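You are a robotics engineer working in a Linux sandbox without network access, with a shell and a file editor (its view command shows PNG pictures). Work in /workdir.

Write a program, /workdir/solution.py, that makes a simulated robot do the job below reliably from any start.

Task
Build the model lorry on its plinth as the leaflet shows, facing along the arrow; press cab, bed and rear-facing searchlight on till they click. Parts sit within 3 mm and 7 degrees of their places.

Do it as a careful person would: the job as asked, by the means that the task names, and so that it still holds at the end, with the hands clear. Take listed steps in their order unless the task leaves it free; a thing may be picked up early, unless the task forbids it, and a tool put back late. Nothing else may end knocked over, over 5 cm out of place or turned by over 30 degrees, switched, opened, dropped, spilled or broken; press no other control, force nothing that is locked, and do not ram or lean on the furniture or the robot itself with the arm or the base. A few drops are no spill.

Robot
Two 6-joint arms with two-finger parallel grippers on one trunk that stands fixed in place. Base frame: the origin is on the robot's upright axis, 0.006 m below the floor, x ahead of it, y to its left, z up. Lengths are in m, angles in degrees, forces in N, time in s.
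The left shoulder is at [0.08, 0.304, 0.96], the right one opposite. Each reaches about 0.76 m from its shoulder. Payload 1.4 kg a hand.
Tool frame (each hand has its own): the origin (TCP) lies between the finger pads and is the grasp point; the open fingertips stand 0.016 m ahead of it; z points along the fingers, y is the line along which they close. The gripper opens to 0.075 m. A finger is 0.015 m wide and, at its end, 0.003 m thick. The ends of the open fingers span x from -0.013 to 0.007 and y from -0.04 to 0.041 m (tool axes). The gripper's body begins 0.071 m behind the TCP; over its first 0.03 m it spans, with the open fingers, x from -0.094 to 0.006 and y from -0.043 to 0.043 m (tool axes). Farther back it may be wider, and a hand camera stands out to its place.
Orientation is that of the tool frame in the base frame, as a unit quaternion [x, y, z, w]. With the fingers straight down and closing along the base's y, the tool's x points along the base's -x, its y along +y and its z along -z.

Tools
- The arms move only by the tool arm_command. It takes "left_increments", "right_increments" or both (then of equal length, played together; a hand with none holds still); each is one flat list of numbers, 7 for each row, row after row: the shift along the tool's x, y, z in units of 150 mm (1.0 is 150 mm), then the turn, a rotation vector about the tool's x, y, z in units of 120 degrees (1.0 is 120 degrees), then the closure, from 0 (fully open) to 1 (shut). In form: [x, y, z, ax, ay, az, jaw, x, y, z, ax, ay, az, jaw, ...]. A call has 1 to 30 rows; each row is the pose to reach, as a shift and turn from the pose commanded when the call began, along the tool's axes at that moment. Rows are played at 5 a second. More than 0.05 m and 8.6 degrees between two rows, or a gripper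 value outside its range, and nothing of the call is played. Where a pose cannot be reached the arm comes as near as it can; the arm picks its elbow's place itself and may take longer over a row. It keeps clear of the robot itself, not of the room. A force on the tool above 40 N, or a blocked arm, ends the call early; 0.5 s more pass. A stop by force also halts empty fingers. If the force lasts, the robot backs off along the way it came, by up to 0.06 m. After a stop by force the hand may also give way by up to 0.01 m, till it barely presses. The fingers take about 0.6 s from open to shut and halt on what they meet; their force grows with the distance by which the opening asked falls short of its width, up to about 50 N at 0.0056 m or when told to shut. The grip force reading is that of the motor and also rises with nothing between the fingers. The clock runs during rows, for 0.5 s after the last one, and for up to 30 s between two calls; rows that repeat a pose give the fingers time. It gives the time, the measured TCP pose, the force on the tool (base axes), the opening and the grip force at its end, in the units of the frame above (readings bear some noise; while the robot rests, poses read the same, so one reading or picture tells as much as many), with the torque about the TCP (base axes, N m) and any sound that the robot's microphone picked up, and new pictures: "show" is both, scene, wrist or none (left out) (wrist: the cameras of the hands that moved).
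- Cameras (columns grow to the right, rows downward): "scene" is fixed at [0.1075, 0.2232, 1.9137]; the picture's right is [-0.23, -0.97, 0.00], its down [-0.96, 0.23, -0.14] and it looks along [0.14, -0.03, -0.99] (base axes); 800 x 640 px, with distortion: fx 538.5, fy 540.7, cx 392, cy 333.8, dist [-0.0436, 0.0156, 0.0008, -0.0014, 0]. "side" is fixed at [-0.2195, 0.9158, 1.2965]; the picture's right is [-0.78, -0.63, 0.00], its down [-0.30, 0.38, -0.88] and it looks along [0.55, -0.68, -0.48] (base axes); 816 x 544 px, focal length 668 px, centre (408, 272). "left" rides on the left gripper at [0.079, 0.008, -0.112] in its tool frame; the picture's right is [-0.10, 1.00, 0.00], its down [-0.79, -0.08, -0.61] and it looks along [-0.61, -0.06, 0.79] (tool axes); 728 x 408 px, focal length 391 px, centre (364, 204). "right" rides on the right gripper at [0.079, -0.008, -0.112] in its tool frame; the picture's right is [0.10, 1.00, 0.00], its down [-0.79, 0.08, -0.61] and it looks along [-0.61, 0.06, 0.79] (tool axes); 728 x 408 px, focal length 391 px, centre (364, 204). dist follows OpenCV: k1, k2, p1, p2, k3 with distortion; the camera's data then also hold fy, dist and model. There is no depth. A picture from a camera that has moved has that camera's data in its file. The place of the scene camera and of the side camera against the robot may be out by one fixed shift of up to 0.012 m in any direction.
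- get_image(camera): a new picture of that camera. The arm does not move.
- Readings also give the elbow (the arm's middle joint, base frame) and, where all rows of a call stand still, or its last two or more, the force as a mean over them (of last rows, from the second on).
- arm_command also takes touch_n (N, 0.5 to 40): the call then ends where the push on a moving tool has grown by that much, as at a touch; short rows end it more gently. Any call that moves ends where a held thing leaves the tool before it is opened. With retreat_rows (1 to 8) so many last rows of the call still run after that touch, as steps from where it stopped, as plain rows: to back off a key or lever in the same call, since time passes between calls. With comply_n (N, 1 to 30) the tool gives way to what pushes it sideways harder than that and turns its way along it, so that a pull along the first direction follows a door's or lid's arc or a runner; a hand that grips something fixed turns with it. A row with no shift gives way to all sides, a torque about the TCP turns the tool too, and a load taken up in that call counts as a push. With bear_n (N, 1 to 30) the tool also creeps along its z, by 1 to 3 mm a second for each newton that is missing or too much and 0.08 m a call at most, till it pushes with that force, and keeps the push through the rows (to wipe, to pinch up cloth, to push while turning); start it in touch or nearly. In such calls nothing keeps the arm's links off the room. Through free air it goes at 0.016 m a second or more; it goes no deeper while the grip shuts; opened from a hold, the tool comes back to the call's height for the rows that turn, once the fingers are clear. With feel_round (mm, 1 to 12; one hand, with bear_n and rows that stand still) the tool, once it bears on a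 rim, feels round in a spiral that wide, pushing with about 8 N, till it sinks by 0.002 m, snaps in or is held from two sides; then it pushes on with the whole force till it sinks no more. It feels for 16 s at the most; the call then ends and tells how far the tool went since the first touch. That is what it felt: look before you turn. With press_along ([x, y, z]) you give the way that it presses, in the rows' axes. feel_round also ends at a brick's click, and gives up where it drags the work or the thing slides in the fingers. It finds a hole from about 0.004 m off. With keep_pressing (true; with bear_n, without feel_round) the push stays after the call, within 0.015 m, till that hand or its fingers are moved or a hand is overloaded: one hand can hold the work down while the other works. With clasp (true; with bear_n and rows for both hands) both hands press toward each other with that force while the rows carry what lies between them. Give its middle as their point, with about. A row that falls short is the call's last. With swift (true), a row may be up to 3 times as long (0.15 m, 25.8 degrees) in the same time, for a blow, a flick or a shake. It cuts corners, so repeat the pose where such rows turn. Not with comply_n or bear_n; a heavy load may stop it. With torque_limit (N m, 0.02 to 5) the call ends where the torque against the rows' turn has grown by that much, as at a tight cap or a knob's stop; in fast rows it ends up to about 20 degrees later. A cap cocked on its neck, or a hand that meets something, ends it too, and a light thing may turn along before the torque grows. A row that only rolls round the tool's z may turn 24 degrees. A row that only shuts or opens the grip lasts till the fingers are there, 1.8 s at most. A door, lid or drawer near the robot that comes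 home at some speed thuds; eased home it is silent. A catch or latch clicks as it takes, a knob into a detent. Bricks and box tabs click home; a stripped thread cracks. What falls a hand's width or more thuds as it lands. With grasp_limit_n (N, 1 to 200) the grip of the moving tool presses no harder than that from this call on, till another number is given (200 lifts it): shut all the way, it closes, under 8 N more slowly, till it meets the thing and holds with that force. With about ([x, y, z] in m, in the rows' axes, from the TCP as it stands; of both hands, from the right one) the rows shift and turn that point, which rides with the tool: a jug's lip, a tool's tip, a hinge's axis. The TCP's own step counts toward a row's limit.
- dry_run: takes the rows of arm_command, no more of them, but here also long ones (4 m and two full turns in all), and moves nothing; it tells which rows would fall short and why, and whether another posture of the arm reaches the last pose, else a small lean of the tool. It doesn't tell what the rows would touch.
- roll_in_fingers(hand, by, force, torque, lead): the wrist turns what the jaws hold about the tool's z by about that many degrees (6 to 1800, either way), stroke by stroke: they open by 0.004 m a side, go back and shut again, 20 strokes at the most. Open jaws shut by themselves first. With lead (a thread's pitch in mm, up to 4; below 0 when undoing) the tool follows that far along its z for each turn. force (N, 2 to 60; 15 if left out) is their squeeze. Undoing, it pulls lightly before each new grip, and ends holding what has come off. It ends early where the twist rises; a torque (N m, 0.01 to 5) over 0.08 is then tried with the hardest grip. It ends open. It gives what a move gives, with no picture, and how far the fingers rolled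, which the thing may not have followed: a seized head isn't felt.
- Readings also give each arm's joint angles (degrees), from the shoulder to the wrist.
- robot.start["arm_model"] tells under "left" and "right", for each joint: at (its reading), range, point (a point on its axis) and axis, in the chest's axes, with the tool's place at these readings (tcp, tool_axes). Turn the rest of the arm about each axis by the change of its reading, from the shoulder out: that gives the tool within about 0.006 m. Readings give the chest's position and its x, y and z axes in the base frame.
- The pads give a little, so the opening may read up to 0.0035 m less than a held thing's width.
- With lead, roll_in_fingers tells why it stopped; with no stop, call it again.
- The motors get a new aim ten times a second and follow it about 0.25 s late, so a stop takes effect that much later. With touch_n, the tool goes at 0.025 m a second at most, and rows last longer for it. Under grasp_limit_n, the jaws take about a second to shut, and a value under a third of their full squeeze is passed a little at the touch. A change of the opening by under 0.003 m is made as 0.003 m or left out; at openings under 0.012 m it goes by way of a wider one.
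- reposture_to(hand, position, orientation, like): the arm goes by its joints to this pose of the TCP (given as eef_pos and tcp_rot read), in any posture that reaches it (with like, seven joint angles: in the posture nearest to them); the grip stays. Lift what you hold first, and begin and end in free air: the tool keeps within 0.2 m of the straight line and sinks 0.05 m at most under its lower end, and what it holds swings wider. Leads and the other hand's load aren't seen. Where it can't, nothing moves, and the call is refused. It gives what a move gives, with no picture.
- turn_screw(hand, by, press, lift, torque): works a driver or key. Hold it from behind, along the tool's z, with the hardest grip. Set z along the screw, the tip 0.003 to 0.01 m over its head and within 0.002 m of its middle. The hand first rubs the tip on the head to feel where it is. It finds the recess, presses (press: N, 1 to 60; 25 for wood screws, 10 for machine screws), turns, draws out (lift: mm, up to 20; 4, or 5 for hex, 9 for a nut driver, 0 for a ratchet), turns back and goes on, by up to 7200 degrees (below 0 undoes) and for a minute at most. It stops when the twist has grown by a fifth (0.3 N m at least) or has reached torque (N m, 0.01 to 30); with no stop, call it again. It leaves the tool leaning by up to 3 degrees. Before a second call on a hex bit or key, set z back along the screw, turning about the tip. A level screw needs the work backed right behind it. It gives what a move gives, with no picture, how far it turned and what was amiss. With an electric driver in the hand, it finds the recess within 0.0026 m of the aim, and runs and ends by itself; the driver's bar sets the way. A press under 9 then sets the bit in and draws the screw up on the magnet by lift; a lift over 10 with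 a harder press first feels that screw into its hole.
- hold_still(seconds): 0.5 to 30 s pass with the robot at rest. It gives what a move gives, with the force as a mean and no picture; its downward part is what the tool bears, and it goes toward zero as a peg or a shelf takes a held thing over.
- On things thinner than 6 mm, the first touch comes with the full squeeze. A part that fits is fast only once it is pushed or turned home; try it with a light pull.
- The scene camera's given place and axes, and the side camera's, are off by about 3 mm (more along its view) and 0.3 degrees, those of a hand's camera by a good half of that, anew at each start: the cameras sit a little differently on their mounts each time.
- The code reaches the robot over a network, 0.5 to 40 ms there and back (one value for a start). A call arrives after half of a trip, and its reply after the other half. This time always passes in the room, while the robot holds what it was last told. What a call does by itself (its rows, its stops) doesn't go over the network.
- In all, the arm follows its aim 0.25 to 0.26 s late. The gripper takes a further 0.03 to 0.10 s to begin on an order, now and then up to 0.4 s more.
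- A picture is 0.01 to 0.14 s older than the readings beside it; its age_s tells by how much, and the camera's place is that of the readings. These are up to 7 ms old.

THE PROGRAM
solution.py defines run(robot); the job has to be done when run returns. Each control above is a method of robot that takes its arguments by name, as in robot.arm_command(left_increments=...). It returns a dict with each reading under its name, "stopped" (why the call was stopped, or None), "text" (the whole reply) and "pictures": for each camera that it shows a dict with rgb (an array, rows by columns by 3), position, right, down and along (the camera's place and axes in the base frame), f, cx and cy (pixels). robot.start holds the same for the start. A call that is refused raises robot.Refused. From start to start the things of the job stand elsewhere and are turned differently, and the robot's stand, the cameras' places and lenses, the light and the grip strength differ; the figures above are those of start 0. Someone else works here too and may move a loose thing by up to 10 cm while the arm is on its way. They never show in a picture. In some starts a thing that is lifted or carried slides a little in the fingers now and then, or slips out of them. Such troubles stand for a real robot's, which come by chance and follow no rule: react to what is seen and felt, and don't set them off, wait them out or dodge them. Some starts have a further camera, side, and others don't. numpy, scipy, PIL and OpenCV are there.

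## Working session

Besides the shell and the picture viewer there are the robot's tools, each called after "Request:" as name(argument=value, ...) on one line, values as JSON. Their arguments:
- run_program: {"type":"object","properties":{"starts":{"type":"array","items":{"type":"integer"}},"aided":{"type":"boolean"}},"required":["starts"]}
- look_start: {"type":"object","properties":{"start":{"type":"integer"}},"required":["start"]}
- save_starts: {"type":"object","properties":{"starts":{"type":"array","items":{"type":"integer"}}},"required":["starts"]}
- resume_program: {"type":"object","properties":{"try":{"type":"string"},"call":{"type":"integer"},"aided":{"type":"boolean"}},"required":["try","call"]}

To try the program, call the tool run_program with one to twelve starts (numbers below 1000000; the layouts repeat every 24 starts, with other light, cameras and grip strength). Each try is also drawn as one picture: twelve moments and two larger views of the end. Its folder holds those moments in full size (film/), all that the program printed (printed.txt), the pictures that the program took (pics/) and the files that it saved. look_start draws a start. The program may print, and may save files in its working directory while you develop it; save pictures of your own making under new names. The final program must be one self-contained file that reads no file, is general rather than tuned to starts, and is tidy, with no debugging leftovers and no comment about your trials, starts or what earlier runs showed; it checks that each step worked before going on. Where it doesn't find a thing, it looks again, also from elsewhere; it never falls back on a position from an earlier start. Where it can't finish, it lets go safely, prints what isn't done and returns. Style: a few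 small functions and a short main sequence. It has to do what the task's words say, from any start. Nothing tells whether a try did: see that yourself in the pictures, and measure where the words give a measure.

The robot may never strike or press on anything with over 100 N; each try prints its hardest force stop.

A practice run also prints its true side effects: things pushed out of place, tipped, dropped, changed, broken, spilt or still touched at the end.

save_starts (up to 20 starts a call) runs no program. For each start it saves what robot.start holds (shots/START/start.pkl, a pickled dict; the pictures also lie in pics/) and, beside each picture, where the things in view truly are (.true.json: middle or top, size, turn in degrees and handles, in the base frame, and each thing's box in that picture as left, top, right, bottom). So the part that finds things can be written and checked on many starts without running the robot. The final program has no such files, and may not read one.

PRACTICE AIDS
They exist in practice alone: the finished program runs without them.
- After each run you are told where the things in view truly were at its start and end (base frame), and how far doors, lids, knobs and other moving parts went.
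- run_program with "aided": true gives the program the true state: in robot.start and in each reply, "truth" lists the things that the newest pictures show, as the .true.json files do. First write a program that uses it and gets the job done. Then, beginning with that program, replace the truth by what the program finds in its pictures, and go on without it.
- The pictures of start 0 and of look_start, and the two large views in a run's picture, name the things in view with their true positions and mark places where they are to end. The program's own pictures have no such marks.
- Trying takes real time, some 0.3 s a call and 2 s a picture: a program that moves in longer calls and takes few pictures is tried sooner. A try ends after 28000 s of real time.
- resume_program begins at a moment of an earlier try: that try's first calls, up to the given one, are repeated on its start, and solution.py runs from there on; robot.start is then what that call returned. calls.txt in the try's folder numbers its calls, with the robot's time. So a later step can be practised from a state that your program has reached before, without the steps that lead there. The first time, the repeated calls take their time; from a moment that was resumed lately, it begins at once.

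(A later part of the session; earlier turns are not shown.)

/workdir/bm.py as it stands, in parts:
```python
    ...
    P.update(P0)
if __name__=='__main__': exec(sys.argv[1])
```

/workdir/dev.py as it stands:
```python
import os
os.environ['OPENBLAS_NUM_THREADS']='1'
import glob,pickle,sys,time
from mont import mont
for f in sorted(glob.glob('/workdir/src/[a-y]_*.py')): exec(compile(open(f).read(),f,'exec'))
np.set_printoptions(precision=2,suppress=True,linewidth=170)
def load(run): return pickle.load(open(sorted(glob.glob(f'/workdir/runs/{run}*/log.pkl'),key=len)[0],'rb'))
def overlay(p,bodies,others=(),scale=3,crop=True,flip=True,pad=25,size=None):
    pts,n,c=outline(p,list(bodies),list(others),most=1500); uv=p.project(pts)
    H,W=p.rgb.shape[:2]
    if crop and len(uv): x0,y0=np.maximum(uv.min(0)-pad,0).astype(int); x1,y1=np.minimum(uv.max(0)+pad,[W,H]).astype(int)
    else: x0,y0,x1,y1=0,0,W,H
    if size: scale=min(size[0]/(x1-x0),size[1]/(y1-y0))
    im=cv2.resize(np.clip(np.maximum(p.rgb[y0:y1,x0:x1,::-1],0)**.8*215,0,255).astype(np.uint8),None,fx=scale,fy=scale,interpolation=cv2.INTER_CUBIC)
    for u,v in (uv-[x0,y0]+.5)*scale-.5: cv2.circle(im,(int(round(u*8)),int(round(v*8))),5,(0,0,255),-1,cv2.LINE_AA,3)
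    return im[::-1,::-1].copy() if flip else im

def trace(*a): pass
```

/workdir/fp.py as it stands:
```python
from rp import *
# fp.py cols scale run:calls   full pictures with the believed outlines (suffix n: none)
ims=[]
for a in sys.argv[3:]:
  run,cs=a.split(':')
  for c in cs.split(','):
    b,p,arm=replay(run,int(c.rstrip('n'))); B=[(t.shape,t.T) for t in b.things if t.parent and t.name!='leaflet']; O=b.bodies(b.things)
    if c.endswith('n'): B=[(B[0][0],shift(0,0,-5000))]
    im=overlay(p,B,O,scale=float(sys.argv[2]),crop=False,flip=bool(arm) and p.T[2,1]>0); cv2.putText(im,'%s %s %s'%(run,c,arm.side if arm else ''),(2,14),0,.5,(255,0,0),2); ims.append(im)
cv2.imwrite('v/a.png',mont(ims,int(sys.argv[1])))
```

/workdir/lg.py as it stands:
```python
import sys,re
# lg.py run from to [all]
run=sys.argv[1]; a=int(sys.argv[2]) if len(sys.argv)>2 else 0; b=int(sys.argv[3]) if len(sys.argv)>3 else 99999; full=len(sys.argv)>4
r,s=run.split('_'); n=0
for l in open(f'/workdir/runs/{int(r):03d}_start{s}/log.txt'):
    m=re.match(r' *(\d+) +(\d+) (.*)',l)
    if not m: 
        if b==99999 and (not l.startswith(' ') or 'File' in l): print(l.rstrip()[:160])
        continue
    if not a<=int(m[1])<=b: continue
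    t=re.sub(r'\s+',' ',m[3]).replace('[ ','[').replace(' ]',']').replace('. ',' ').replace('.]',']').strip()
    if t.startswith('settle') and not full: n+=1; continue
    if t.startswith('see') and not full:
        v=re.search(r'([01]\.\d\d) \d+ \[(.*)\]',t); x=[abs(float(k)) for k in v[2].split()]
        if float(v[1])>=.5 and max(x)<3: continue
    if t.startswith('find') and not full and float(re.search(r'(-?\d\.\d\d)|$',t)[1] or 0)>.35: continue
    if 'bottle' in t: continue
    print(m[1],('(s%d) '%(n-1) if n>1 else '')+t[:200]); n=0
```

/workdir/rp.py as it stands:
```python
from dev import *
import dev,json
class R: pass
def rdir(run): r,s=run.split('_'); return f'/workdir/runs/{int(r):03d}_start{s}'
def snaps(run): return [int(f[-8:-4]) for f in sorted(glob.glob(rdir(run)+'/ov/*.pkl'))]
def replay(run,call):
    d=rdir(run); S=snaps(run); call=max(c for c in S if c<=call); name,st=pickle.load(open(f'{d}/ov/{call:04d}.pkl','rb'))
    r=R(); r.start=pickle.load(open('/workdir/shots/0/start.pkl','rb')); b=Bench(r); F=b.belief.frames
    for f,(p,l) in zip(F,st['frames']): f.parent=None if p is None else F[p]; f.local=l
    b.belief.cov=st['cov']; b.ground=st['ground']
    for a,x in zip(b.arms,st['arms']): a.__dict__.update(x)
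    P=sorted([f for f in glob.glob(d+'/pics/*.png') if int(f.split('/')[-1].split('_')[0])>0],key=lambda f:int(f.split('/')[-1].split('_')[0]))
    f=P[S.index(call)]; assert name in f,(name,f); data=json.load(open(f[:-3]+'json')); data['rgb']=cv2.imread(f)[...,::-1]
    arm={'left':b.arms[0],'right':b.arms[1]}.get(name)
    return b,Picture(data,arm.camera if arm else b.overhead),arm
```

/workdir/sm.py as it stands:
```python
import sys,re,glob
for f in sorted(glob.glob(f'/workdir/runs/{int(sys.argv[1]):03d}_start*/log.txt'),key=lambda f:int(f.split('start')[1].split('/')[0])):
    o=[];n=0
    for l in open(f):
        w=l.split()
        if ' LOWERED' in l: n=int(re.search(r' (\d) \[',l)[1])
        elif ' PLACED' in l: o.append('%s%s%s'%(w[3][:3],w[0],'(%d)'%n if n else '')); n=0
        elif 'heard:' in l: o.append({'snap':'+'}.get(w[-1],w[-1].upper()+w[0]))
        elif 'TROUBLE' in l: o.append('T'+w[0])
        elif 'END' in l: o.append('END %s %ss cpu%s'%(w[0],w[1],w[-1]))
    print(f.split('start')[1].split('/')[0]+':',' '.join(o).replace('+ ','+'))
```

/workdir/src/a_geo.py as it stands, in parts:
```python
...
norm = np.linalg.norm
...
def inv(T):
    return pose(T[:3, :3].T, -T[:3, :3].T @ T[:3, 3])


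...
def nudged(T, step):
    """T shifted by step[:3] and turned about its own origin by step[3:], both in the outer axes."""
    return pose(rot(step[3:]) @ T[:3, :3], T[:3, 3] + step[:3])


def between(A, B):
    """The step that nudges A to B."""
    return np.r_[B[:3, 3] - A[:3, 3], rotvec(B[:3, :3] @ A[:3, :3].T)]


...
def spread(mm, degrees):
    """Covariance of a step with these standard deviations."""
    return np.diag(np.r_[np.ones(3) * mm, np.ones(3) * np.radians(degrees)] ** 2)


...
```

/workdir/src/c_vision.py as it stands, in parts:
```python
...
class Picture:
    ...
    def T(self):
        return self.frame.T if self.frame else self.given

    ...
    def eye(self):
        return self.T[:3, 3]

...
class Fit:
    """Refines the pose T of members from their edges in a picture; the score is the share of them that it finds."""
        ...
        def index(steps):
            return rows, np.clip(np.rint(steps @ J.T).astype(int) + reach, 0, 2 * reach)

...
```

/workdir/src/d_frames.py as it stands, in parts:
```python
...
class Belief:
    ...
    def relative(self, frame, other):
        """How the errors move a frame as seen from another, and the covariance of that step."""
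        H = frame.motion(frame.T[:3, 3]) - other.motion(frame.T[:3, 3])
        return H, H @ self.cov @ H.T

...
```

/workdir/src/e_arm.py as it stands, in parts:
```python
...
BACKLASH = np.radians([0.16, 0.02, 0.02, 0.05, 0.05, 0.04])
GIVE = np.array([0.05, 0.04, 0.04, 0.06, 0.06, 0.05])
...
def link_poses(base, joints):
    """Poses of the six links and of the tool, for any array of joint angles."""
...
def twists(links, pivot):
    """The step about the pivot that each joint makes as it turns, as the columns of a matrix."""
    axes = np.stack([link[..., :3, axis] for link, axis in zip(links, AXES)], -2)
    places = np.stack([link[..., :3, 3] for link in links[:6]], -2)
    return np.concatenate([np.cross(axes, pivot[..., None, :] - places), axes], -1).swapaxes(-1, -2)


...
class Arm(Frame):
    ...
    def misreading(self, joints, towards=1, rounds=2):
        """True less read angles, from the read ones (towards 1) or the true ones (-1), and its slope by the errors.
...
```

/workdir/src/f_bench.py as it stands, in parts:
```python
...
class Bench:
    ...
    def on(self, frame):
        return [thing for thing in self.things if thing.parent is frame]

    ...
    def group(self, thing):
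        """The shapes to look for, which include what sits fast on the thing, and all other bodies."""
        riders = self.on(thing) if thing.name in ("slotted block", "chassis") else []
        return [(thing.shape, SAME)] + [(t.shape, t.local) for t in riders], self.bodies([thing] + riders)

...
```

```bash
cd /workdir && python3 sm.py 14; python3 lg.py 14_9 60 420
```

```text
0: axl71 axl121(1) axl170 cha216 T257 bon297 rad334 +cab385 +bed440 spa492 sid619(1) sid680 tai736 T747 T754 T761 T768 T775 T782 T789 END 790 1204s cpu107
1: axl75 axl118 axl167 cha220 bon265 T282 T301 T321 rad399 +cab482 +bed557(1) spa616 T883 T883 T883 T883 T883 T883 T883 END 883 1337s cpu86
2: axl76 axl118 axl163 cha210 bon255 rad331 +cab424 +bed486 spa586 THUD1231 T1303 T1306 T1307 T1308 T1309 T1310 T1311 END 1312 2236s cpu93
5: axl80 axl133 axl202(1) cha259 bon313 rad357 +cab415 +bed479(1) spa537 sid614 sid680 tai732 +sea810(1) END 813 1253s cpu81
8: axl101(2) axl149 axl197 cha258 bon313 rad399 +cab456 +bed504 T514 spa562 sid629 sid690 tai760 +sea880(3) END 884 1305s cpu88
9: axl77 axl128 axl203(1) T248 cha359(1) bon409 rad504 +cab552 +bed646 T654 T660 T666 T672 T678 T684 T690 END 692 1021s cpu78
14: axl86(1) axl140(1) axl193(1) cha236 bon321 rad398 +cab455 +bed502 spa559 T714 T717 T718 T719 T720 T721 T722 END 722 1063s cpu81
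19: axl73 axl144(1) axl201 cha271 bon321 rad371 +cab427 +bed485 spa533 sid593 sid665 tai713 T903 T926 POP1027 +sea1633(5) sea1641 T2015 T2234 T2635 T3028 END 3045 5440s cpu203
66 (s4) hover [-0.4 -1.2 5.5 -0.1 -0.1 -0.2]
67 sunk [-0.2 0.2 2 0.3 -0.2 -0.2]
68 shaken [-0.3 -0.2 -0.1 0.3 -0.3 -0.1]
70 LOWERED axle 0 [-0.3 -0.8 -0 0.1 -0.2 -0.1]
76 doubted
76 see l plinth 0.80 642 [2.4 3.1 0.4 0.1 -0.2 0.3]
77 PLACED axle [[True, True], [True, True]] [-0.1 -1 -0.3 -0 0.4 0.4]
85 PLAN axle 8.0 [('l', 12, 31)]
97 (s5) gripped 11.2 12 [0.1 0.1 1.3 -0.1 -0.1 0.1]
103 doubted
103 see l plinth 0.58 266 [-6.8 -7.4 -0.1 -0.2 0.3 -0.8]
117 (s8) hover [-0.5 -1.2 5.3 0.1 0.5 -0.1]
118 sunk [0.1 -0 1.4 0.5 0.3 -0.1]
119 shaken [-0.5 -0.6 0.3 0.4 0.4 -0]
121 LOWERED axle 0 [-0.7 -1 0.2 0.4 0.4 0]
127 doubted
127 see l plinth 0.69 527 [4 4.7 -0.4 0.1 0 0.5]
128 PLACED axle [[True, True], [True, True]] [-0.1 -1 -0.3 -0 0.1 0.1]
139 PLAN axle 10.5 [('l', 12, 31)]
148 (s4) doubted
148 see l axle 0.51 545 [1.1 -10 -0.2 -0.9 -0.3 -1.9]
152 (s1) gripped 10.8 12 [0.5 -0.3 0.1 0.9 -0.2 0.1]
172 (s8) hover [-0.8 -1.8 6 -0.1 -0 0.2]
173 sunk [-0.4 -1.2 3.8 0.1 -0.1 0.2]
174 shaken [-0.8 -4.4 2.6 -0.6 -0 0.5]
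176 LOWERED axle 0 [-1 -4.4 2.4 -1 -0.1 0.7]
193 (s12) hover [-0.3 -0.2 3.6 -0 -0.4 -0]
194 sunk [0.2 0.7 0.3 0.2 -0.6 -0]
196 LOWERED axle 1 [0.2 0.8 0.1 0.3 -0.6 0]
203 PLACED axle [[True, True], [True, True]] [1 0.8 0.2 -0 -0.5 0.1]
211 PLAN chassis 19.2 [('l', 50, 0), ('l', 50, 50)]
221 (s4) gripped 49.3 50 [-0.5 0.4 -0.7 0.4 -0.8 -0.6]
228 hover [-0.1 0.2 3.6 0.3 -0.3 -0.2]
229 sunk [-1.3 -0.3 0.8 0.1 0 -0.2]
230 LOWERED chassis 0 [-1.3 -0.3 0.8 0.1 -0 -0.2]
240 PLAN chassis 10.6 [('l', 50, 50)]
248 (s2) see l chassis 0.35 276 [0.3 -0.2 0.3 -0 -0.1 0]
248 TROUBLE the chassis is not where it was
256 PLAN chassis 10.6 [('l', 50, 50)]
263 (s1) see l chassis 0.38 273 [0.4 0.8 0.1 0.1 -0.1 -0]
265 gripped 49.3 50 [1.3 -0 -0.2 0 0.3 -0.1]
267 see l chassis 0.43 272 [0.7 -0.1 0.4 0.2 -0.1 -0.5]
272 see l plinth 0.00 0 [0 0 0 0 0 0]
273 see r chassis 0.23 633 [-0.6 -2.8 0.3 -0.2 0 -0.2]
275 see l plinth 0.00 0 [0 0 0 0 0 0]
276 doubted
276 see r chassis 0.59 645 [9.9 14.5 -0.5 -0.1 -0.4 1]
281 (s4) see l chassis 0.27 267 [-3.4 -1.8 0.1 -0.3 0.5 0.6]
281 see l plinth 0.00 0 [0 0 0 0 0 0]
291 (s8) see l chassis 0.29 256 [-4.1 -2.7 -0 -0.2 0.4 0.4]
291 see l plinth 0.00 0 [0 0 0 0 0 0]
298 (s5) doubted
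298 see l chassis 0.52 268 [-6.2 -13.4 1 -0.4 0.4 -0.1]
298 see l plinth 0.00 0 [0 0 0 0 0 0]
299 doubted
299 see r chassis 0.55 629 [4.1 12.1 -0.7 0.7 -0.4 0.1]
301 (s2) hover [0.1 -0.5 15.4 -0.1 0.3 -0.2]
302 sunk [0.6 1.5 11.5 0.3 0.2 -0.2]
303 shaken [1 1 3.2 0.1 0.1 -0.4]
304 bore [0.5 0.9 1.6 -0.1 0.4 -0.3]
305 bore [0.2 -2.3 1.7 -0.1 0.2 -0.1]
306 doubted
306 see l chassis 0.55 265 [-4.4 -9.6 -0.4 -0.4 0.3 -0.7]
306 see l plinth 0.00 0 [0 0 0 0 0 0]
307 doubted
307 see r chassis 0.57 557 [3.2 8.1 0.9 -0.1 -0.3 0.4]
307 LOWERED chassis 0 [-0.3 -1.9 2.2 -0.3 0.8 -0.2]
309 doubted
309 see l chassis 0.54 264 [-2.8 -7.7 -1 0.5 0.2 -0.5]
309 see l plinth 0.00 0 [0 0 0 0 0 0]
310 doubted
310 see r chassis 0.62 601 [2.5 7.1 0.6 0.1 -0.2 0.4]
313 (s2) doubted
313 see l chassis 0.52 271 [-1.3 -8 0.1 -0.6 0.3 0.1]
313 see l plinth 0.00 0 [0 0 0 0 0 0]
314 doubted
314 see r chassis 0.57 622 [1.8 7.1 -0.2 0.6 -0.2 -0.1]
327 (s12) doubted
327 see l chassis 0.54 270 [-2.4 -6.9 0.2 -0.4 0.2 -0.3]
327 see l plinth 0.00 0 [0 0 0 0 0 0]
328 doubted
328 see r chassis 0.56 625 [2.8 6.8 -0.3 0.5 -0.3 0.2]
344 (s15) see l chassis 0.61 269 [-2.2 -6.7 0.1 0.5 0.1 -0.1]
344 see l plinth 0.00 0 [0 0 0 0 0 0]
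347 (s2) hover [-0.3 -0.3 14.9 -0.1 -0 0.1]
348 sunk [-0.1 2.2 10.4 0.2 -0.1 0]
349 shaken [0.8 2.1 3.2 0.2 -0.6 0.1]
350 bore [-0.6 -0 0.9 0.2 0.8 -0.2]
351 see l plinth 0.00 0 [0 0 0 0 0 0]
352 LOWERED chassis 1 [-0.7 -0.6 1.9 0.1 0.8 -0.2]
359 PLACED chassis [[None, True], [True, True]] [-0.6 -0.9 1.8 -0.3 0.8 -0.1]
367 PLAN bonnet 5.5 [('l', 47, 20)]
376 (s1) doubted
384 (s5) gripped 46.1 47 [-0.1 0.1 0.2 0 -0.5 0]
390 doubted
390 see l bonnet 0.63 1020 [-0.5 0.3 -3 0.4 0.1 -0]
390 see l chassis 0.86 428 [-3.6 -4.9 1.2 -0.3 0.2 -0.1]
398 (s3) hover [-0.7 -0.5 11.2 -0.2 -0 -0.1]
399 sunk [-0.1 0.8 7 0.3 -0.1 -0]
400 shaken [1.5 1.6 1.2 0.7 -0.6 0.2]
402 LOWERED bonnet 0 [0.2 0.1 1.3 0.9 -0.5 0.6]
409 PLACED bonnet [[True, True], [True, True]] [0.1 0.1 0.9 0.2 -0.3 0.8]
417 PLAN radiator 20.6 [('r', 14.8, 10), ('r', 62.2, 50)]
```

```bash
cd /workdir && ls runs/014_start5 runs/014_start5/film; du -sh runs; df -h . | tail -1; cat runs/014_start5/printed.txt
```

```text
runs/014_start5:
calls.txt
data.pkl
film
film.png
log.txt
ov
pics
printed.txt
solution.py

runs/014_start5/film:
00_0s.png
01_68s.png
02_122s.png
03_194s.png
04_284s.png
05_379s.png
06_561s.png
07_707s.png
08_815s.png
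09_1005s.png
10_1100s.png
11_1294s.png
2.9G	runs
/dev/vda        252G  4.5G   77G   6% /
Not done: nothing
```

```bash
cd /workdir && python3 fp.py 3 0.8 14_9:203,273,276,299,307,310,328,352,359
```

```text
(no output)
```

View /workdir/v/a.png

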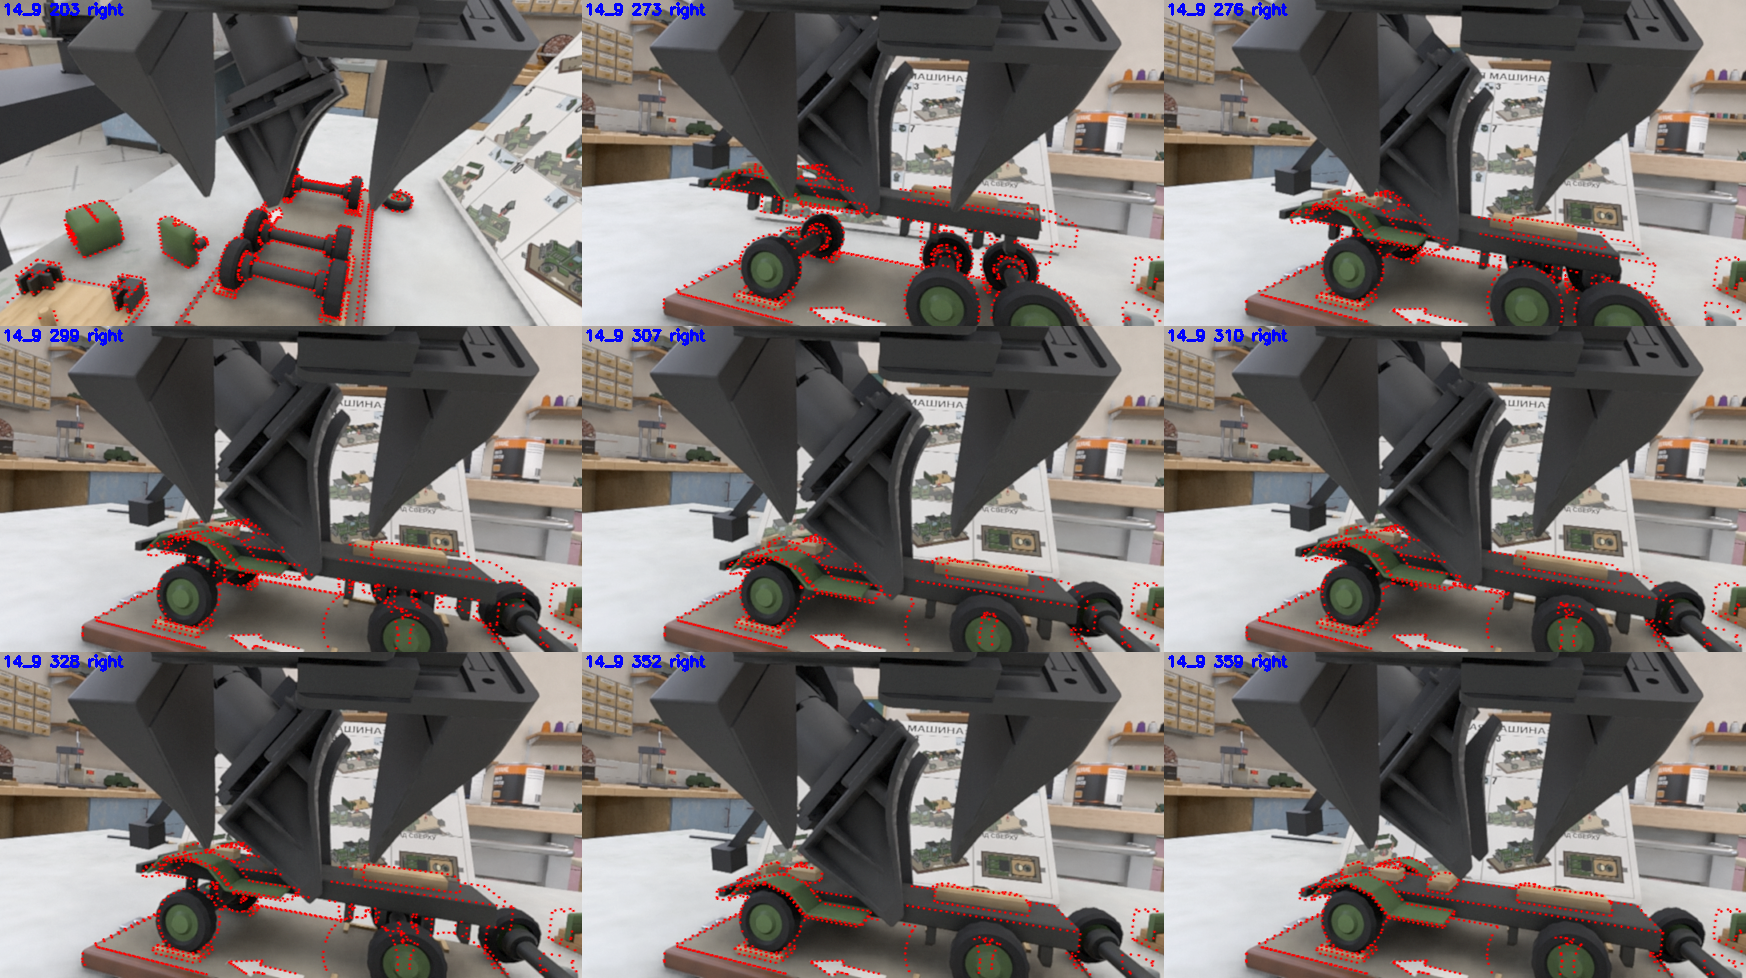

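```bash
cd /workdir && cat cal3.py; grep -h calibrated runs/014_start*/log.txt | cut -c1-170
```

```text
from rp import *
from scipy.optimize import least_squares
O=pickle.load(open('obs2.pkl','rb')); dg=np.degrees; r_=np.radians
for s,arm,P in ((9,0,(521.23,-19.29,748.5)),(2,0,(516.34,33.74,753.5)),(0,0,(416.14,201.44,758.5))):
    run=f'11_{s}'; b=replay(run,snaps(run)[1])[0]; a=b.arms[arm]; Pl=b['plinth'].T; Pl=shift(*P)@turn(Z,dg(np.arctan2(Pl[1,0],Pl[0,0])))
    obs=[o[3:8] for o in O[run] if o[1]==arm and o[2]==0 and o[8]>.78]
    if s: obs+=[(x[1],x[2],x[3],x[4],x[7]) for x in pickle.load(open(rdir(f'12_{s}')+'/data.pkl','rb')) if len(x)==9 and x[5]>.8]
    Q=np.array([o[2]-GIVE*(o[1]-o[0]) for o in obs]); TE=np.array([a.error_terms(q) for q in Q]); RD=link_poses(a.base,Q)[-1]
    W=np.array([np.linalg.inv(np.linalg.cholesky(o[4]*4+spread(.5,.12))) for o in obs])
    for mode in ('none','max','norm'):
        pr=np.r_[r_([2.5]*6),r_([.01,.06,.06,.3,.3,.3]),1.6,1.2,2.2,r_([.2]*3),15,15,15,r_([1.5,1.5,2.5]),.05]
        def res(z):
            x=z*pr; D=shift(*a.base)@nudged(SAME,x[18:24])@shift(*-a.base); q=Q.copy()
            for it in range(4):
                L=np.array(link_poses(a.base,(q+Q)/2)); ax=np.stack([L[k,:,:3,AXES[k]] for k in range(6)],1); J=np.concatenate([np.cross(ax,L[6,:,None,:3,3]-L[:6,:,:3,3].transpose(1,0,2)),ax],2).transpose(0,2,1)
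                tw=np.c_[(D@RD)[:,:3,3]-RD[:,:3,3],np.tile(x[21:24],(len(Q),1))]; d=np.linalg.solve(J,tw[...,None])[...,0]
                m={'none':0*d[:,0],'max':np.abs(d).max(1),'norm':norm(d,axis=1)/1.25}[mode]; q=Q+d*np.minimum(1,(.17+x[24])/(m+1e-9))[:,None]
            if mode=='none': q=Q
            C=link_poses(a.base,q+x[:6]+TE[:,:,12:]@x[6:12])[-1]@nudged(a.camera.local,x[12:18])
            if mode=='none': C=D@C
            return np.array([between(o[3],inv(c)@Pl) for o,c in zip(obs,C)])
        f=lambda z:np.r_[np.einsum('nij,nj->ni',W,res(z)).ravel(),z]
        z=least_squares(f,np.zeros(25) if mode=='none' else z,max_nfev=25).x; x=z*pr
        print(s,len(obs),mode,'chi %.0f'%(f(z)**2).sum(),res(z).std(0)[:3],'e',dg(x[:6]).round(1),'sag',dg(x[7:11]),'D',x[18:21].round(0),dg(x[21:24]).round(1),'cap %.1f'%dg(.17+x[24]))
  15  106 calibrated left [-0.2  0.3  0.5  2.2 -1.1 -0.3] [ 7.8 -0.6 -6.2 -0.  -1.8 -0.2] 748.72 [416.3 202.3 761.5]
  28  131 calibrated right [-0.   0.3 -0.8  3.1  0.4  1.6] [ 6.9  0.4 -5.9 -0.1 -1.3 -0. ] 748.78 [414.9 202.7 761.6]
  16   96 calibrated left [-0.1 -0.1 -0.4 -3.5  0.2 -0.9] [-13.2   2.7   2.8  -0.3  -0.1  -0.1] 742.08 [412.4 -14.8 754.8]
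  31  124 calibrated right [-0.2  0.5 -0.1 -0.4 -1.5 -1.1] [-1.   0.5  3.2 -0.3 -0.7 -0.3] 739.55 [411.7 -14.3 752.3]
  15  100 calibrated left [ 0.1 -0.2 -0.2  2.3  0.7 -0.4] [ 6.8  0.5 -3.8 -0.1 -0.6  0.1] 741.16 [455.3 183.7 753.7]
  30  130 calibrated right [ 0.   0.3 -0.3  0.3  0.9 -3.2] [-0.4  5.4 -1.6 -0.3 -0.8  0. ] 741.7 [454.2 183.4 754.2]
  16  103 calibrated left [ 0.1 -0.   0.2 -0.2  0.5  2.2] [-0.4 -2.3 -3.4 -0.3 -1.   0.2] 752.55 [ 521.6 -163.6  765.5]
  30  131 calibrated right [ 0.   0.2 -0.2  0.6  0.2  1.7] [ 1.4 -0.4 -0.3 -0.2 -0.9  0. ] 749.02 [ 519.2 -163.3  761.9]
  17   95 calibrated left [-0.2  0.8  0.5  2.2 -1.4 -4.5] [ 8.7  0.7 -1.1  0.1 -1.7 -0.2] 743.83 [511.5  31.2 755.8]
  33  127 calibrated right [-0.3  0.1 -0.1 -1.3 -3.4 -0.3] [-6.8 -4.9 -1.1 -0.2 -1.  -0.4] 743.23 [513.8  32.5 755.2]
  19   88 calibrated left [ 0.2  0.2 -0.4  0.5  0.8  5.6] [ 0.4 -3.9 -0.5 -0.1 -0.6  0.2] 736.4 [ 467.8 -125.4  748.8]
  33  114 calibrated right [ 0.   0.7 -0.3  3.6 -0.1 -2.1] [12.   0.3 -0.7 -0.1 -0.9  0. ] 733.81 [ 465.8 -123.2  746.2]
  18  102 calibrated left [-0.3  0.2 -0.  -0.6 -2.   1.3] [-3.2 -2.  -1.2 -0.2 -1.1 -0.4] 740.35 [461.9  -1.3 752.3]
  34  132 calibrated right [-0.1  0.1  0.1 -5.5 -1.5 -3. ] [-21.2  -1.    1.4  -0.2  -1.3  -0.2] 739.77 [463.6  -1.  751.7]
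  17  100 calibrated left [ 0.7  0.1 -0.  -3.5  3.  -4.4] [-13.3   4.4  -0.2  -0.   -1.2   0.5] 739.25 [523.  -18.  752.1]
  30  125 calibrated right [ 0.  -0.2 -0.1 -1.7  0.2 -1.8] [-6.2  2.3  1.  -0.1 -0.4  0. ] 738.13 [522.  -18.8 750.9]
```

```bash
cd /workdir && cat > cal4.py <<'E'
from rp import *
O={}
for s in sys.argv[2:]:
    run=f'{sys.argv[1]}_{s}'; o=[]
    for c in snaps(run):
        if c>900: break
        if pickle.load(open(f'{rdir(run)}/ov/{c:04d}.pkl','rb'))[0]=='scene': continue
        b,p,a=replay(run,c); t=b['plinth']; m,oth=b.group(t); H,cov=b.belief.relative(t,p.frame)
        f=Fit(p,m,t.T,cov+spread(5,.8),oth)
        if f.count>80: o.append(dict(c=c,arm=b.arms.index(a),read=a.read,aim=a.aim,tu=a.taken_up,rel=inv(p.T)@f.T,info=f.info,R=p.T[:3,:3],score=f.score,n=f.count,step=between(t.T,f.T),P=t.T,mount=a.camera.local,err=a.errors,held=[x.name for x in b.on(a)]))
    pickle.dump(o,open(f'obs_{run}.pkl','wb')); print(run,len(o),flush=True)
E
(python3 cal4.py 14 9 0 1 2 > o1 &  python3 cal4.py 14 19 5 8 14 > o2; wait); cat o1 o2
```

```text
14_9 129
14_0 157
14_1 204
14_2 150
14_19 189
14_5 178
14_8 203
14_14 186
```

```bash
cd /workdir && cat > cal5.py <<'E'
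from rp import *
for s in (9,0,1,2,19,5,8,14):
    o=pickle.load(open(f'obs_14_{s}.pkl','rb'))
    print(s,' '.join('%d%s:%.0f'%(x['c'],'lr'[x['arm']],norm(x['step'][:3])) for x in o if x['score']>.55 and norm(x['step'][:3])>3.5 and x['c']>35))
o=pickle.load(open(f'obs_14_9.pkl','rb'))
last=None
for x in o:
    if x['arm']==0 and x['score']>.55 and (last is None or norm(x['read']-last)>.15):
        last=x['read']; print(x['c'],np.degrees(x['read']).round(0),(x['step']*[1,1,1,57,57,57]).round(1),'%.2f %d'%(x['score'],x['n']),np.degrees(x['err'][:6]).round(1),x['err'][12:15].round(0),x['held'])
E
python3 cal5.py
```

```text
9 53l:8 76l:4 95l:4 103l:10 127l:6 240l:4 256l:6 463l:4 660l:5 672l:6 678l:6 690l:5
0 94r:4 178l:5 270l:9 308l:4 309l:5 464r:4 520r:12 522r:13 630r:12 632r:12 635r:15 640r:14
1 175l:5 342l:4 398l:4 413r:20 417r:19 419r:6 421r:14 423r:12 564l:4 706l:4 709l:4 727l:4 736l:4 748l:4 777l:4 780l:4 793l:4 816l:4 827l:4 834l:4 837l:4 845l:4 850l:4 869l:4 883l:4
2 38l:4 43l:4 91l:4 141r:4 170l:6 174l:4 176l:4 180l:4 220r:4 222r:4 235l:5 262r:5 493l:11 616r:4 696r:5 793r:4
19 86r:7 88r:6 91r:13 329r:6 344r:12 371l:4 435r:4 496r:13 498r:13 500r:14 504r:13 541r:5 544r:4 549r:4 553r:11 601r:4 604r:12 607r:12 610r:13 614r:13 621r:6 673r:5 720r:4 736r:14
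5 109l:5 209l:4 336l:4 438l:4 441l:4 445l:4 448l:4 457l:4 463l:4 679r:4 742r:16
8 39l:7 131l:4 205l:4 208l:4 210l:4 276l:4 279l:18 288l:4 331r:5 336r:4 367l:5 371l:5 468r:11 471r:5 473r:5 524r:8 527r:9 530r:9 534r:7 571r:10 579r:8 638r:13 645r:21 699r:10 702r:11 706r:9 718r:6
14 50r:5 200l:4 263r:11 265r:9 279r:4 358r:4 474l:4 517l:10 518l:12 566r:5
7 [-30.  27.  88.  46.   5.  14.] [ -5.9  12.  -16.    6.2   1.9  -4.1] 0.75 1311 [ 0.  -0.1 -0.  -0.1  0.   0. ] [-0.  0.  1.] []
9 [-11.  38. 105.  11.  41. -86.] [-0.6 -5.4  1.8 -0.5 -0.7  0. ] 0.92 1011 [ 0.6 -0.4  0.2 -2.6  3.1 -2.2] [-10.   4.  -3.] []
12 [-51.  40. 105.  11. -35. 107.] [ 0.7 -2.7 -2.5  0.4  0.6 -0. ] 0.85 1059 [ 0.5 -0.4  0.1 -2.9  3.1 -3.3] [-12.   5.  -3.] []
14 [-53.  68.  42.  71. -40.  86.] [ 0.1 -4.6  3.4 -0.2 -0.  -0.3] 0.94 1065 [ 0.4 -0.3  0.5 -3.6  2.7 -4. ] [-12.   6.  -1.] []
17 [-50.  62.  50.  63. -41. -71.] [ 1.3 -0.8 -1.3  0.2  0.6  0.1] 0.69 1138 [ 0.7 -0.   0.3 -3.8  3.  -3.9] [-13.   4.   2.] []
36 [-37.  33.  93.  47.  -1.  13.] [ 1.9  2.3  0.3 -0.  -0.1  0.4] 0.72 1297 [ 0.7  0.1 -0.1 -3.5  3.  -4.3] [-14.   4.  -1.] []
39 [-35.  36. 100.  32.  12.  49.] [ 0.2 -0.1  0.9 -0.1  0.1  0. ] 0.68 788 [ 0.7  0.1 -0.1 -3.5  3.  -4.4] [-13.   4.   0.] []
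53 [-28.  64.  48.  53.  -7. -11.] [-4.6 -5.7  2.1 -0.  -0.1 -0.8] 0.83 589 [ 0.7  0.2 -0.2 -3.5  2.9 -4.3] [-14.   4.   0.] ['axle']
89 [-0. 49. 77. 39. 23. 72.] [ 0.3  0.6  1.5 -0.2  0.  -0.1] 0.65 561 [-1.2  0.3 -0.2 -3.6  2.9 -4.3] [-15.   4.   1.] []
95 [-3. 58. 72. 33. 22. 70.] [ 0.3 -3.1  2.4 -2.1  0.5 -0. ] 0.61 350 [-1.2  0.3 -0.1 -3.7  2.9 -4.3] [-15.   4.   1.] []
103 [-42.  67.  43.  42.  -8. -27.] [-6.8 -7.4 -0.1 -0.2  0.4 -0.8] 0.58 263 [-1.2  0.3 -0.1 -3.7  2.8 -4.3] [-15.   4.   1.] ['axle']
127 [-43.  59.  58.  35.  -8. -28.] [ 4.   4.7 -0.4  0.1  0.   0.5] 0.69 527 [-0.6  0.4 -0.1 -3.9  2.8 -4.2] [-15.   4.   4.] []
161 [-38.  62.  58.  32.  -6. -23.] [-1.4 -1.5  0.2  0.1  0.2 -0.2] 0.62 354 [-0.4  0.3 -0.2 -3.8  2.7 -4.3] [-15.   5.   3.] ['axle']
202 [-38.  53.  67.  33.  -6. -24.] [ 0.3  0.4  0.  -0.   0.1  0.1] 0.62 441 [-0.4  0.4 -0.2 -3.7  2.8 -4.4] [-15.   5.   4.] []
240 [ 3. 30. 92. 52. -2.  8.] [ 1.1  3.8  1.6  0.  -0.1  0.2] 0.72 286 [-0.4  0.4 -0.2 -3.7  2.8 -4.4] [-15.   5.   3.] []
463 [  2.  44.  90.  31.  54. -88.] [ 1.5  3.3  1.3  0.2 -0.   0.2] 0.85 646 [ 3.8  0.4 -0.  -3.9  2.7 -4.2] [-15.   4.   2.] []
615 [-63.  39. 119. -33. -52. 108.] [-0.5  2.1  1.4  0.3 -0.5  0.2] 0.81 722 [ 3.9  0.3  0.1 -4.   2.7 -4.2] [-15.   4.   2.] []
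654 [ -3.  54.  84.  11.  39. -93.] [ 0.7  2.4  1.2 -0.2 -0.1  0.2] 0.75 452 [ 3.9  0.3  0.1 -3.9  2.8 -4.2] [-15.   4.   2.] []
660 [ -5.  72.  48.  37.  34. -92.] [ 1.7  0.1 -4.7 -0.9  0.1  0.1] 0.85 348 [ 3.9  0.3  0.1 -3.9  2.8 -4.2] [-15.   4.   2.] []
666 [ -3.  53.  84.  10.  39. -93.] [ 0.9  2.6  1.1 -0.3 -0.1  0.2] 0.79 458 [ 3.9  0.3  0.1 -3.9  2.8 -4.2] [-15.   4.   2.] []
672 [ -4.  68.  56.  34.  34. -92.] [ 3.  -0.1 -5.4 -0.9  0.1  0.1] 0.86 381 [ 3.9  0.3  0.1 -3.9  2.8 -4.2] [-15.   4.   2.] []
684 [ -3.  54.  84.  11.  39. -94.] [ 0.9  2.6  1.2 -0.3 -0.1  0.2] 0.79 458 [ 3.9  0.4  0.1 -3.9  2.8 -4.2] [-15.   4.   2.] []
690 [ -6.  71.  49.  36.  34. -93.] [ 1.7 -0.  -4.7 -0.8  0.   0. ] 0.92 338 [ 3.9  0.4  0.1 -3.9  2.8 -4.3] [-15.   4.   2.] []
```

```bash
cd /workdir && cat > cal6.py <<'E'
from rp import *
from scipy.optimize import least_squares
dg=np.degrees; r_=np.radians
def fit(run,arm,show=False,cmax=9999,use_cap=True):
    o=[x for x in pickle.load(open(f'obs_{run}.pkl','rb')) if x['arm']==arm and x['score']>.57 and x['n']>200 and x['c']<cmax]
    b=replay(run,40)[0]; a=b.arms[arm]; P=b['plinth'].T; M=a.camera.local
    RD=np.array([x['read'] for x in o]); Q=np.array([x['tu']-GIVE*(x['aim']-x['read']) for x in o])
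    W=[]
    for x in o:
        K=np.kron(np.eye(2),x['R'].T); W.append(np.linalg.inv(np.linalg.cholesky(4*K@np.linalg.inv(x['info']+np.linalg.inv(spread(20,5)))@K.T+spread(.8,.16))))
    W=np.array(W); pr=np.r_[r_([1.8, 0.9, 0.9, 2.8, 2.5, 2.8, 0.001, 0.03, 0.03, 0.1, 0.15, 0.2]), 15, 15, 15, r_([1, 1.5, 2]),1.6,1.2,2.2,r_([.2]*3)]
    e0=np.r_[np.zeros(6), r_([0, 0.03, 0.03, 0.48, 0.4, 0.4]), np.zeros(6)]
    def res(z):
        x=z*pr; a.errors=e0+x[:18]; q=Q+a.misreading(RD)[0]; L=link_poses(a.base,q); C=L[-1]@nudged(M,x[18:])
        return np.array([between(inv(c)@P,x['rel']) for x,c in zip(o,C)]),L,C
    f=lambda z:np.r_[np.einsum('nij,nj->ni',W,res(z)[0]).ravel(),z]
    z=least_squares(f,np.r_[(a.errors-e0)/pr[:18],np.zeros(6)],loss='soft_l1',max_nfev=15).x; r,L,C=res(z)
    J=twists(L,np.tile(P[:3,3],(len(o),1))); out=[]
    for k,x in enumerate(o):
        A=W[k]@np.kron(np.eye(2),C[k][:3,:3].T)@-J[k]; y=W[k]@r[k]; d=np.linalg.solve(A.T@A+np.diag(1/r_([1,.2,.2,.2,.2,.2])**2),A.T@y); out.append(d)
        if show: print(x['c'],dg(x['read']).round(1),'tu %.2f lag %.2f'%(dg(x['tu']-x['read'])[0],dg(x['aim']-x['read'])[0]),dg(d).round(2),x['held'])
    out=np.array(out); s=np.array([(x['tu']-x['read'])[0] for x in o])/BACKLASH[0]
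    print(run,arm,len(o),'sd',dg(out.std(0)),'J1 extra backlash %.2f'%dg(np.polyfit(s,out[:,0],1)[0]),'e',dg(a.errors[:6]).round(1))
if __name__=='__main__':
    fit('14_9',0,True)
    for s in (0,1,2,5,8,9,14,19):
        for arm in (0,1): fit(f'14_{s}',arm,cmax=480)
E
python3 cal6.py
```

```text
7 [-29.7  27.1  87.6  46.    5.3  14.1] tu 0.16 lag -0.25 [ 0.07  0.03 -0.09 -0.08  0.   -0.01] []
9 [-10.6  37.9 105.4  11.3  40.6 -86.1] tu -0.16 lag 0.15 [ 0.22  0.02 -0.04 -0.01 -0.04  0.05] []
12 [-50.6  39.8 105.   10.5 -34.6 106.6] tu 0.16 lag -0.06 [ 0.   -0.04  0.03  0.03  0.02  0.01] []
14 [-53.1  68.4  42.3  70.6 -40.3  86.4] tu 0.16 lag -0.12 [-0.01  0.04  0.11  0.09  0.05 -0.02] []
17 [-50.4  61.8  49.5  62.9 -41.1 -71.1] tu -0.16 lag 0.17 [ 0.13 -0.02  0.01  0.03  0.01 -0.01] []
36 [-37.4  33.2  93.3  47.4  -0.6  12.7] tu 0.16 lag 0.13 [-0.17  0.02 -0.05 -0.01  0.02  0.01] []
39 [-34.6  36.3 100.5  32.2  11.6  49.3] tu -0.16 lag 0.14 [ 0.12  0.02 -0.02  0.01 -0.    0.  ] []
40 [-34.6  36.3 100.5  32.2  11.6  49.3] tu -0.16 lag 0.14 [ 0.12  0.02 -0.02  0.01 -0.01  0.  ] []
43 [-36.   41.8  99.2  27.6  11.6  48.2] tu 0.16 lag -0.14 [-0.   -0.   -0.03 -0.01  0.    0.01] []
49 [-35.9  38.8  98.8  30.8  11.6  48.4] tu 0.01 lag 0.02 [ 0.03  0.   -0.02  0.02 -0.01  0.03] ['axle']
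53 [-28.3  63.9  48.1  53.2  -7.3 -10.8] tu -0.16 lag -0.04 [ 0.19  0.01  0.02  0.01  0.01 -0.02] ['axle']
56 [-29.   64.5  49.8  49.6  -7.6 -11.1] tu 0.16 lag -0.15 [ 0.01  0.02  0.03  0.    0.   -0.03] ['axle']
62 [-29.   65.3  49.3  49.5  -7.8 -10.5] tu 0.15 lag -0.02 [-0.    0.02  0.05  0.04 -0.01  0.03] ['axle']
65 [-29.   65.3  49.3  49.5  -8.1 -11.1] tu 0.14 lag -0.04 [-0.01  0.02  0.04  0.03  0.    0.01] ['axle']
69 [-29.   66.   49.2  49.3  -8.2 -11.1] tu 0.16 lag -0.03 [-0.02  0.03 -0.01 -0.05  0.01  0.  ] ['axle']
76 [-29.5  60.7  52.9  51.1  -8.1 -11.3] tu 0.16 lag 0.02 [-0.05 -0.02  0.05  0.07  0.06 -0.05] []
89 [-0.  48.8 76.5 39.3 23.5 72.4] tu 0.15 lag -0.14 [ 0.07 -0.02 -0.02 -0.01 -0.05  0.  ] []
91 [-0.6 48.7 76.6 38.5 22.9 72.7] tu 0.16 lag -0.03 [-0.    0.02  0.02 -0.01 -0.07  0.02] []
95 [-3.5 57.7 71.8 33.2 21.9 69.5] tu 0.09 lag -0.12 [-0.27 -0.11  0.01  0.03 -0.16  0.01] []
99 [-3.4 55.4 70.9 36.7 21.9 69.5] tu 0.02 lag -0.00 [ 0.02  0.    0.02  0.03 -0.06 -0.01] ['axle']
103 [-42.3  67.2  42.7  42.1  -8.4 -27. ] tu 0.16 lag 0.10 [-0.07 -0.02 -0.05 -0.04 -0.08  0.13] ['axle']
106 [-43.   68.8  44.5  39.1  -8.6 -27.8] tu 0.16 lag -0.20 [-0.03  0.   -0.01 -0.04  0.02 -0.03] ['axle']
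111 [-43.   68.8  45.4  37.1  -8.4 -27.5] tu 0.11 lag -0.02 [ 0.03 -0.01  0.02  0.01  0.02 -0.02] ['axle']
116 [-42.9  68.8  45.4  36.9  -8.4 -27.5] tu 0.07 lag -0.04 [ 0.01 -0.01  0.01 -0.01  0.02  0.01] ['axle']
127 [-43.3  58.6  57.9  35.1  -8.2 -28.1] tu 0.16 lag -0.25 [ 0.02 -0.03 -0.    0.    0.05 -0.06] []
161 [-37.8  62.4  57.6  31.8  -6.3 -23.2] tu -0.16 lag 0.12 [ 0.08 -0.03  0.02 -0.01  0.01 -0.04] ['axle']
167 [-37.9  63.5  57.2  31.6  -6.3 -23.5] tu -0.13 lag -0.01 [ 0.07 -0.06  0.08  0.08  0.02 -0.08] ['axle']
171 [-37.9  63.5  56.7  31.9  -6.3 -23.6] tu -0.12 lag 0.05 [ 0.06 -0.08  0.03  0.04  0.02 -0.08] ['axle']
175 [-37.9  64.2  56.5  31.1  -6.7 -23.8] tu -0.06 lag 0.04 [ 0.04 -0.04  0.04  0.02  0.03 -0.11] ['axle']
188 [-37.9  63.9  56.2  32.3  -6.1 -23. ] tu -0.09 lag -0.01 [ 0.02 -0.07  0.04  0.04  0.01 -0.06] ['axle']
192 [-37.9  63.8  56.3  32.5  -6.1 -23.3] tu -0.11 lag 0.03 [ 0.04 -0.06  0.03  0.03  0.01 -0.1 ] ['axle']
202 [-38.2  53.1  67.2  33.   -6.2 -23.5] tu 0.16 lag -0.12 [ 0.03 -0.03  0.02  0.01 -0.01 -0.01] []
240 [ 3.1 30.4 91.9 51.6 -1.7  8.3] tu 0.16 lag 0.14 [-0.14 -0.02 -0.06 -0.01  0.03 -0.07] []
256 [ 3.4 30.2 92.3 51.4 -1.8  8.5] tu 0.16 lag 0.06 [-0.19 -0.02 -0.06 -0.02  0.03 -0.06] []
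463 [  2.   44.3  90.   30.6  53.8 -87.9] tu 0.16 lag -0.10 [-0.08  0.04 -0.04 -0.05 -0.05  0.02] []
466 [  2.   44.3  90.   30.6  53.8 -87.9] tu 0.16 lag -0.10 [-0.08  0.04 -0.04 -0.05 -0.05  0.02] []
477 [  2.   44.3  90.   30.6  53.8 -87.9] tu 0.16 lag -0.10 [-0.08  0.04 -0.04 -0.05 -0.06  0.02] []
485 [  2.   44.3  90.   30.6  53.8 -87.9] tu 0.16 lag -0.10 [-0.08  0.04 -0.04 -0.05 -0.05  0.02] []
489 [  2.   44.3  90.   30.6  53.8 -87.9] tu 0.16 lag -0.10 [-0.08  0.04 -0.04 -0.05 -0.05  0.02] []
497 [  2.   44.3  90.   30.6  53.8 -87.9] tu 0.16 lag -0.10 [-0.08  0.04 -0.04 -0.05 -0.05  0.02] []
504 [  2.   44.3  90.   30.6  53.8 -87.9] tu 0.16 lag -0.10 [-0.09  0.05 -0.04 -0.05 -0.06  0.02] []
615 [-63.   39.1 119.  -32.6 -51.7 107.5] tu 0.16 lag -0.05 [ 0.02  0.02 -0.01 -0.    0.03 -0.01] []
618 [-63.   39.1 119.  -32.6 -51.7 107.5] tu 0.16 lag -0.05 [ 0.01  0.02 -0.   -0.    0.02 -0.01] []
627 [-63.   39.1 119.  -32.6 -51.7 107.5] tu 0.16 lag -0.05 [ 0.02  0.02 -0.   -0.    0.03 -0.01] []
633 [-63.   39.1 119.  -32.6 -51.7 107.5] tu 0.16 lag -0.05 [ 0.02  0.02  0.   -0.    0.03 -0.01] []
637 [-63.   39.1 119.  -32.6 -51.7 107.5] tu 0.16 lag -0.05 [ 0.01  0.02 -0.   -0.    0.03 -0.01] []
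646 [-63.   39.1 119.  -32.6 -51.7 107.5] tu 0.16 lag -0.05 [ 0.01  0.02 -0.   -0.    0.03 -0.01] []
654 [ -2.7  53.8  83.7  10.8  38.8 -93.3] tu 0.16 lag -0.08 [-0.07  0.02 -0.02 -0.03 -0.01  0.04] []
660 [ -5.2  71.9  47.8  37.4  33.9 -92.2] tu 0.16 lag -0.09 [ 0.01 -0.05 -0.01  0.01  0.    0.04] []
666 [ -2.8  53.4  84.4  10.3  38.8 -93.4] tu 0.16 lag 0.16 [-0.1  -0.   -0.03 -0.02 -0.    0.04] []
672 [ -4.1  68.   56.5  33.7  34.2 -91.8] tu 0.16 lag 0.00 [ 0.01 -0.02  0.02  0.02 -0.01  0.04] []
678 [ -4.3  68.8  54.4  34.4  34.3 -91.7] tu 0.16 lag 0.15 [ 0.03 -0.01  0.03  0.03 -0.01  0.05] []
684 [ -3.   53.9  83.8  10.6  38.8 -93.6] tu 0.16 lag 0.06 [-0.09 -0.   -0.02 -0.01 -0.    0.02] []
690 [ -5.6  71.5  49.3  36.4  33.7 -92.9] tu 0.16 lag 0.07 [ 0.02 -0.05  0.    0.02 -0.01  0.06] []
14_9 0 54 sd [0.09 0.04 0.04 0.03 0.04 0.04] J1 extra backlash -0.07 e [ 4.1  0.2 -0.  -3.5  2.6 -4.3]
14_0 0 61 sd [0.12 0.04 0.02 0.03 0.03 0.03] J1 extra backlash -0.10 e [-0.3  0.1  0.5  2.4 -1.1 -0.3]
14_0 1 39 sd [0.11 0.02 0.03 0.04 0.06 0.03] J1 extra backlash -0.13 e [0.1 0.6 0.1 2.7 0.3 1.8]
14_1 0 55 sd [0.09 0.02 0.02 0.03 0.02 0.03] J1 extra backlash -0.05 e [-0.2  0.1 -0.1 -3.8  0.1 -0.9]
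14_1 1 37 sd [0.08 0.03 0.02 0.03 0.05 0.06] J1 extra backlash -0.06 e [-0.3  0.3  0.3 -0.8 -1.5 -1.1]
14_2 0 57 sd [0.11 0.03 0.02 0.02 0.03 0.03] J1 extra backlash -0.10 e [-0.1  0.9  0.9  2.2 -1.5 -4.6]
14_2 1 42 sd [0.1  0.02 0.02 0.02 0.02 0.03] J1 extra backlash -0.09 e [-0.2 -0.7  0.4 -1.6 -3.2 -0.3]
14_5 0 57 sd [0.1  0.02 0.03 0.04 0.02 0.06] J1 extra backlash -0.12 e [-0.  -0.2  0.1  0.5  0.8  5.5]
14_5 1 38 sd [0.08 0.03 0.03 0.03 0.02 0.02] J1 extra backlash -0.08 e [ 0.1  0.1  0.3  3.5  0.  -2.1]
14_8 0 51 sd [0.11 0.03 0.03 0.05 0.02 0.03] J1 extra backlash -0.06 e [-0.1  0.1  0.2 -0.7 -2.1  1.4]
14_8 1 43 sd [0.07 0.02 0.03 0.03 0.04 0.03] J1 extra backlash -0.03 e [-0.1 -0.1  0.6 -5.8 -1.4 -3.1]
14_9 0 37 sd [0.1  0.04 0.04 0.03 0.04 0.04] J1 extra backlash -0.08 e [ 4.   0.2  0.  -3.6  2.6 -4.3]
14_9 1 46 sd [0.08 0.02 0.02 0.02 0.02 0.03] J1 extra backlash -0.10 e [ 0.1 -0.6  0.2 -1.6  0.3 -1.7]
14_14 0 54 sd [0.1  0.02 0.02 0.03 0.02 0.02] J1 extra backlash -0.10 e [ 0.   0.  -0.1  2.2  0.7 -0.5]
14_14 1 30 sd [0.1  0.05 0.02 0.03 0.03 0.04] J1 extra backlash -0.14 e [-0.   0.  -0.8  0.9  1.  -3.6]
14_19 0 53 sd [0.07 0.02 0.02 0.02 0.02 0.04] J1 extra backlash -0.13 e [-0.   0.7 -0.4 -0.   0.3  2.4]
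14_19 1 40 sd [0.13 0.04 0.02 0.05 0.03 0.05] J1 extra backlash -0.12 e [0.  0.  0.2 0.4 0.2 1.7]
```

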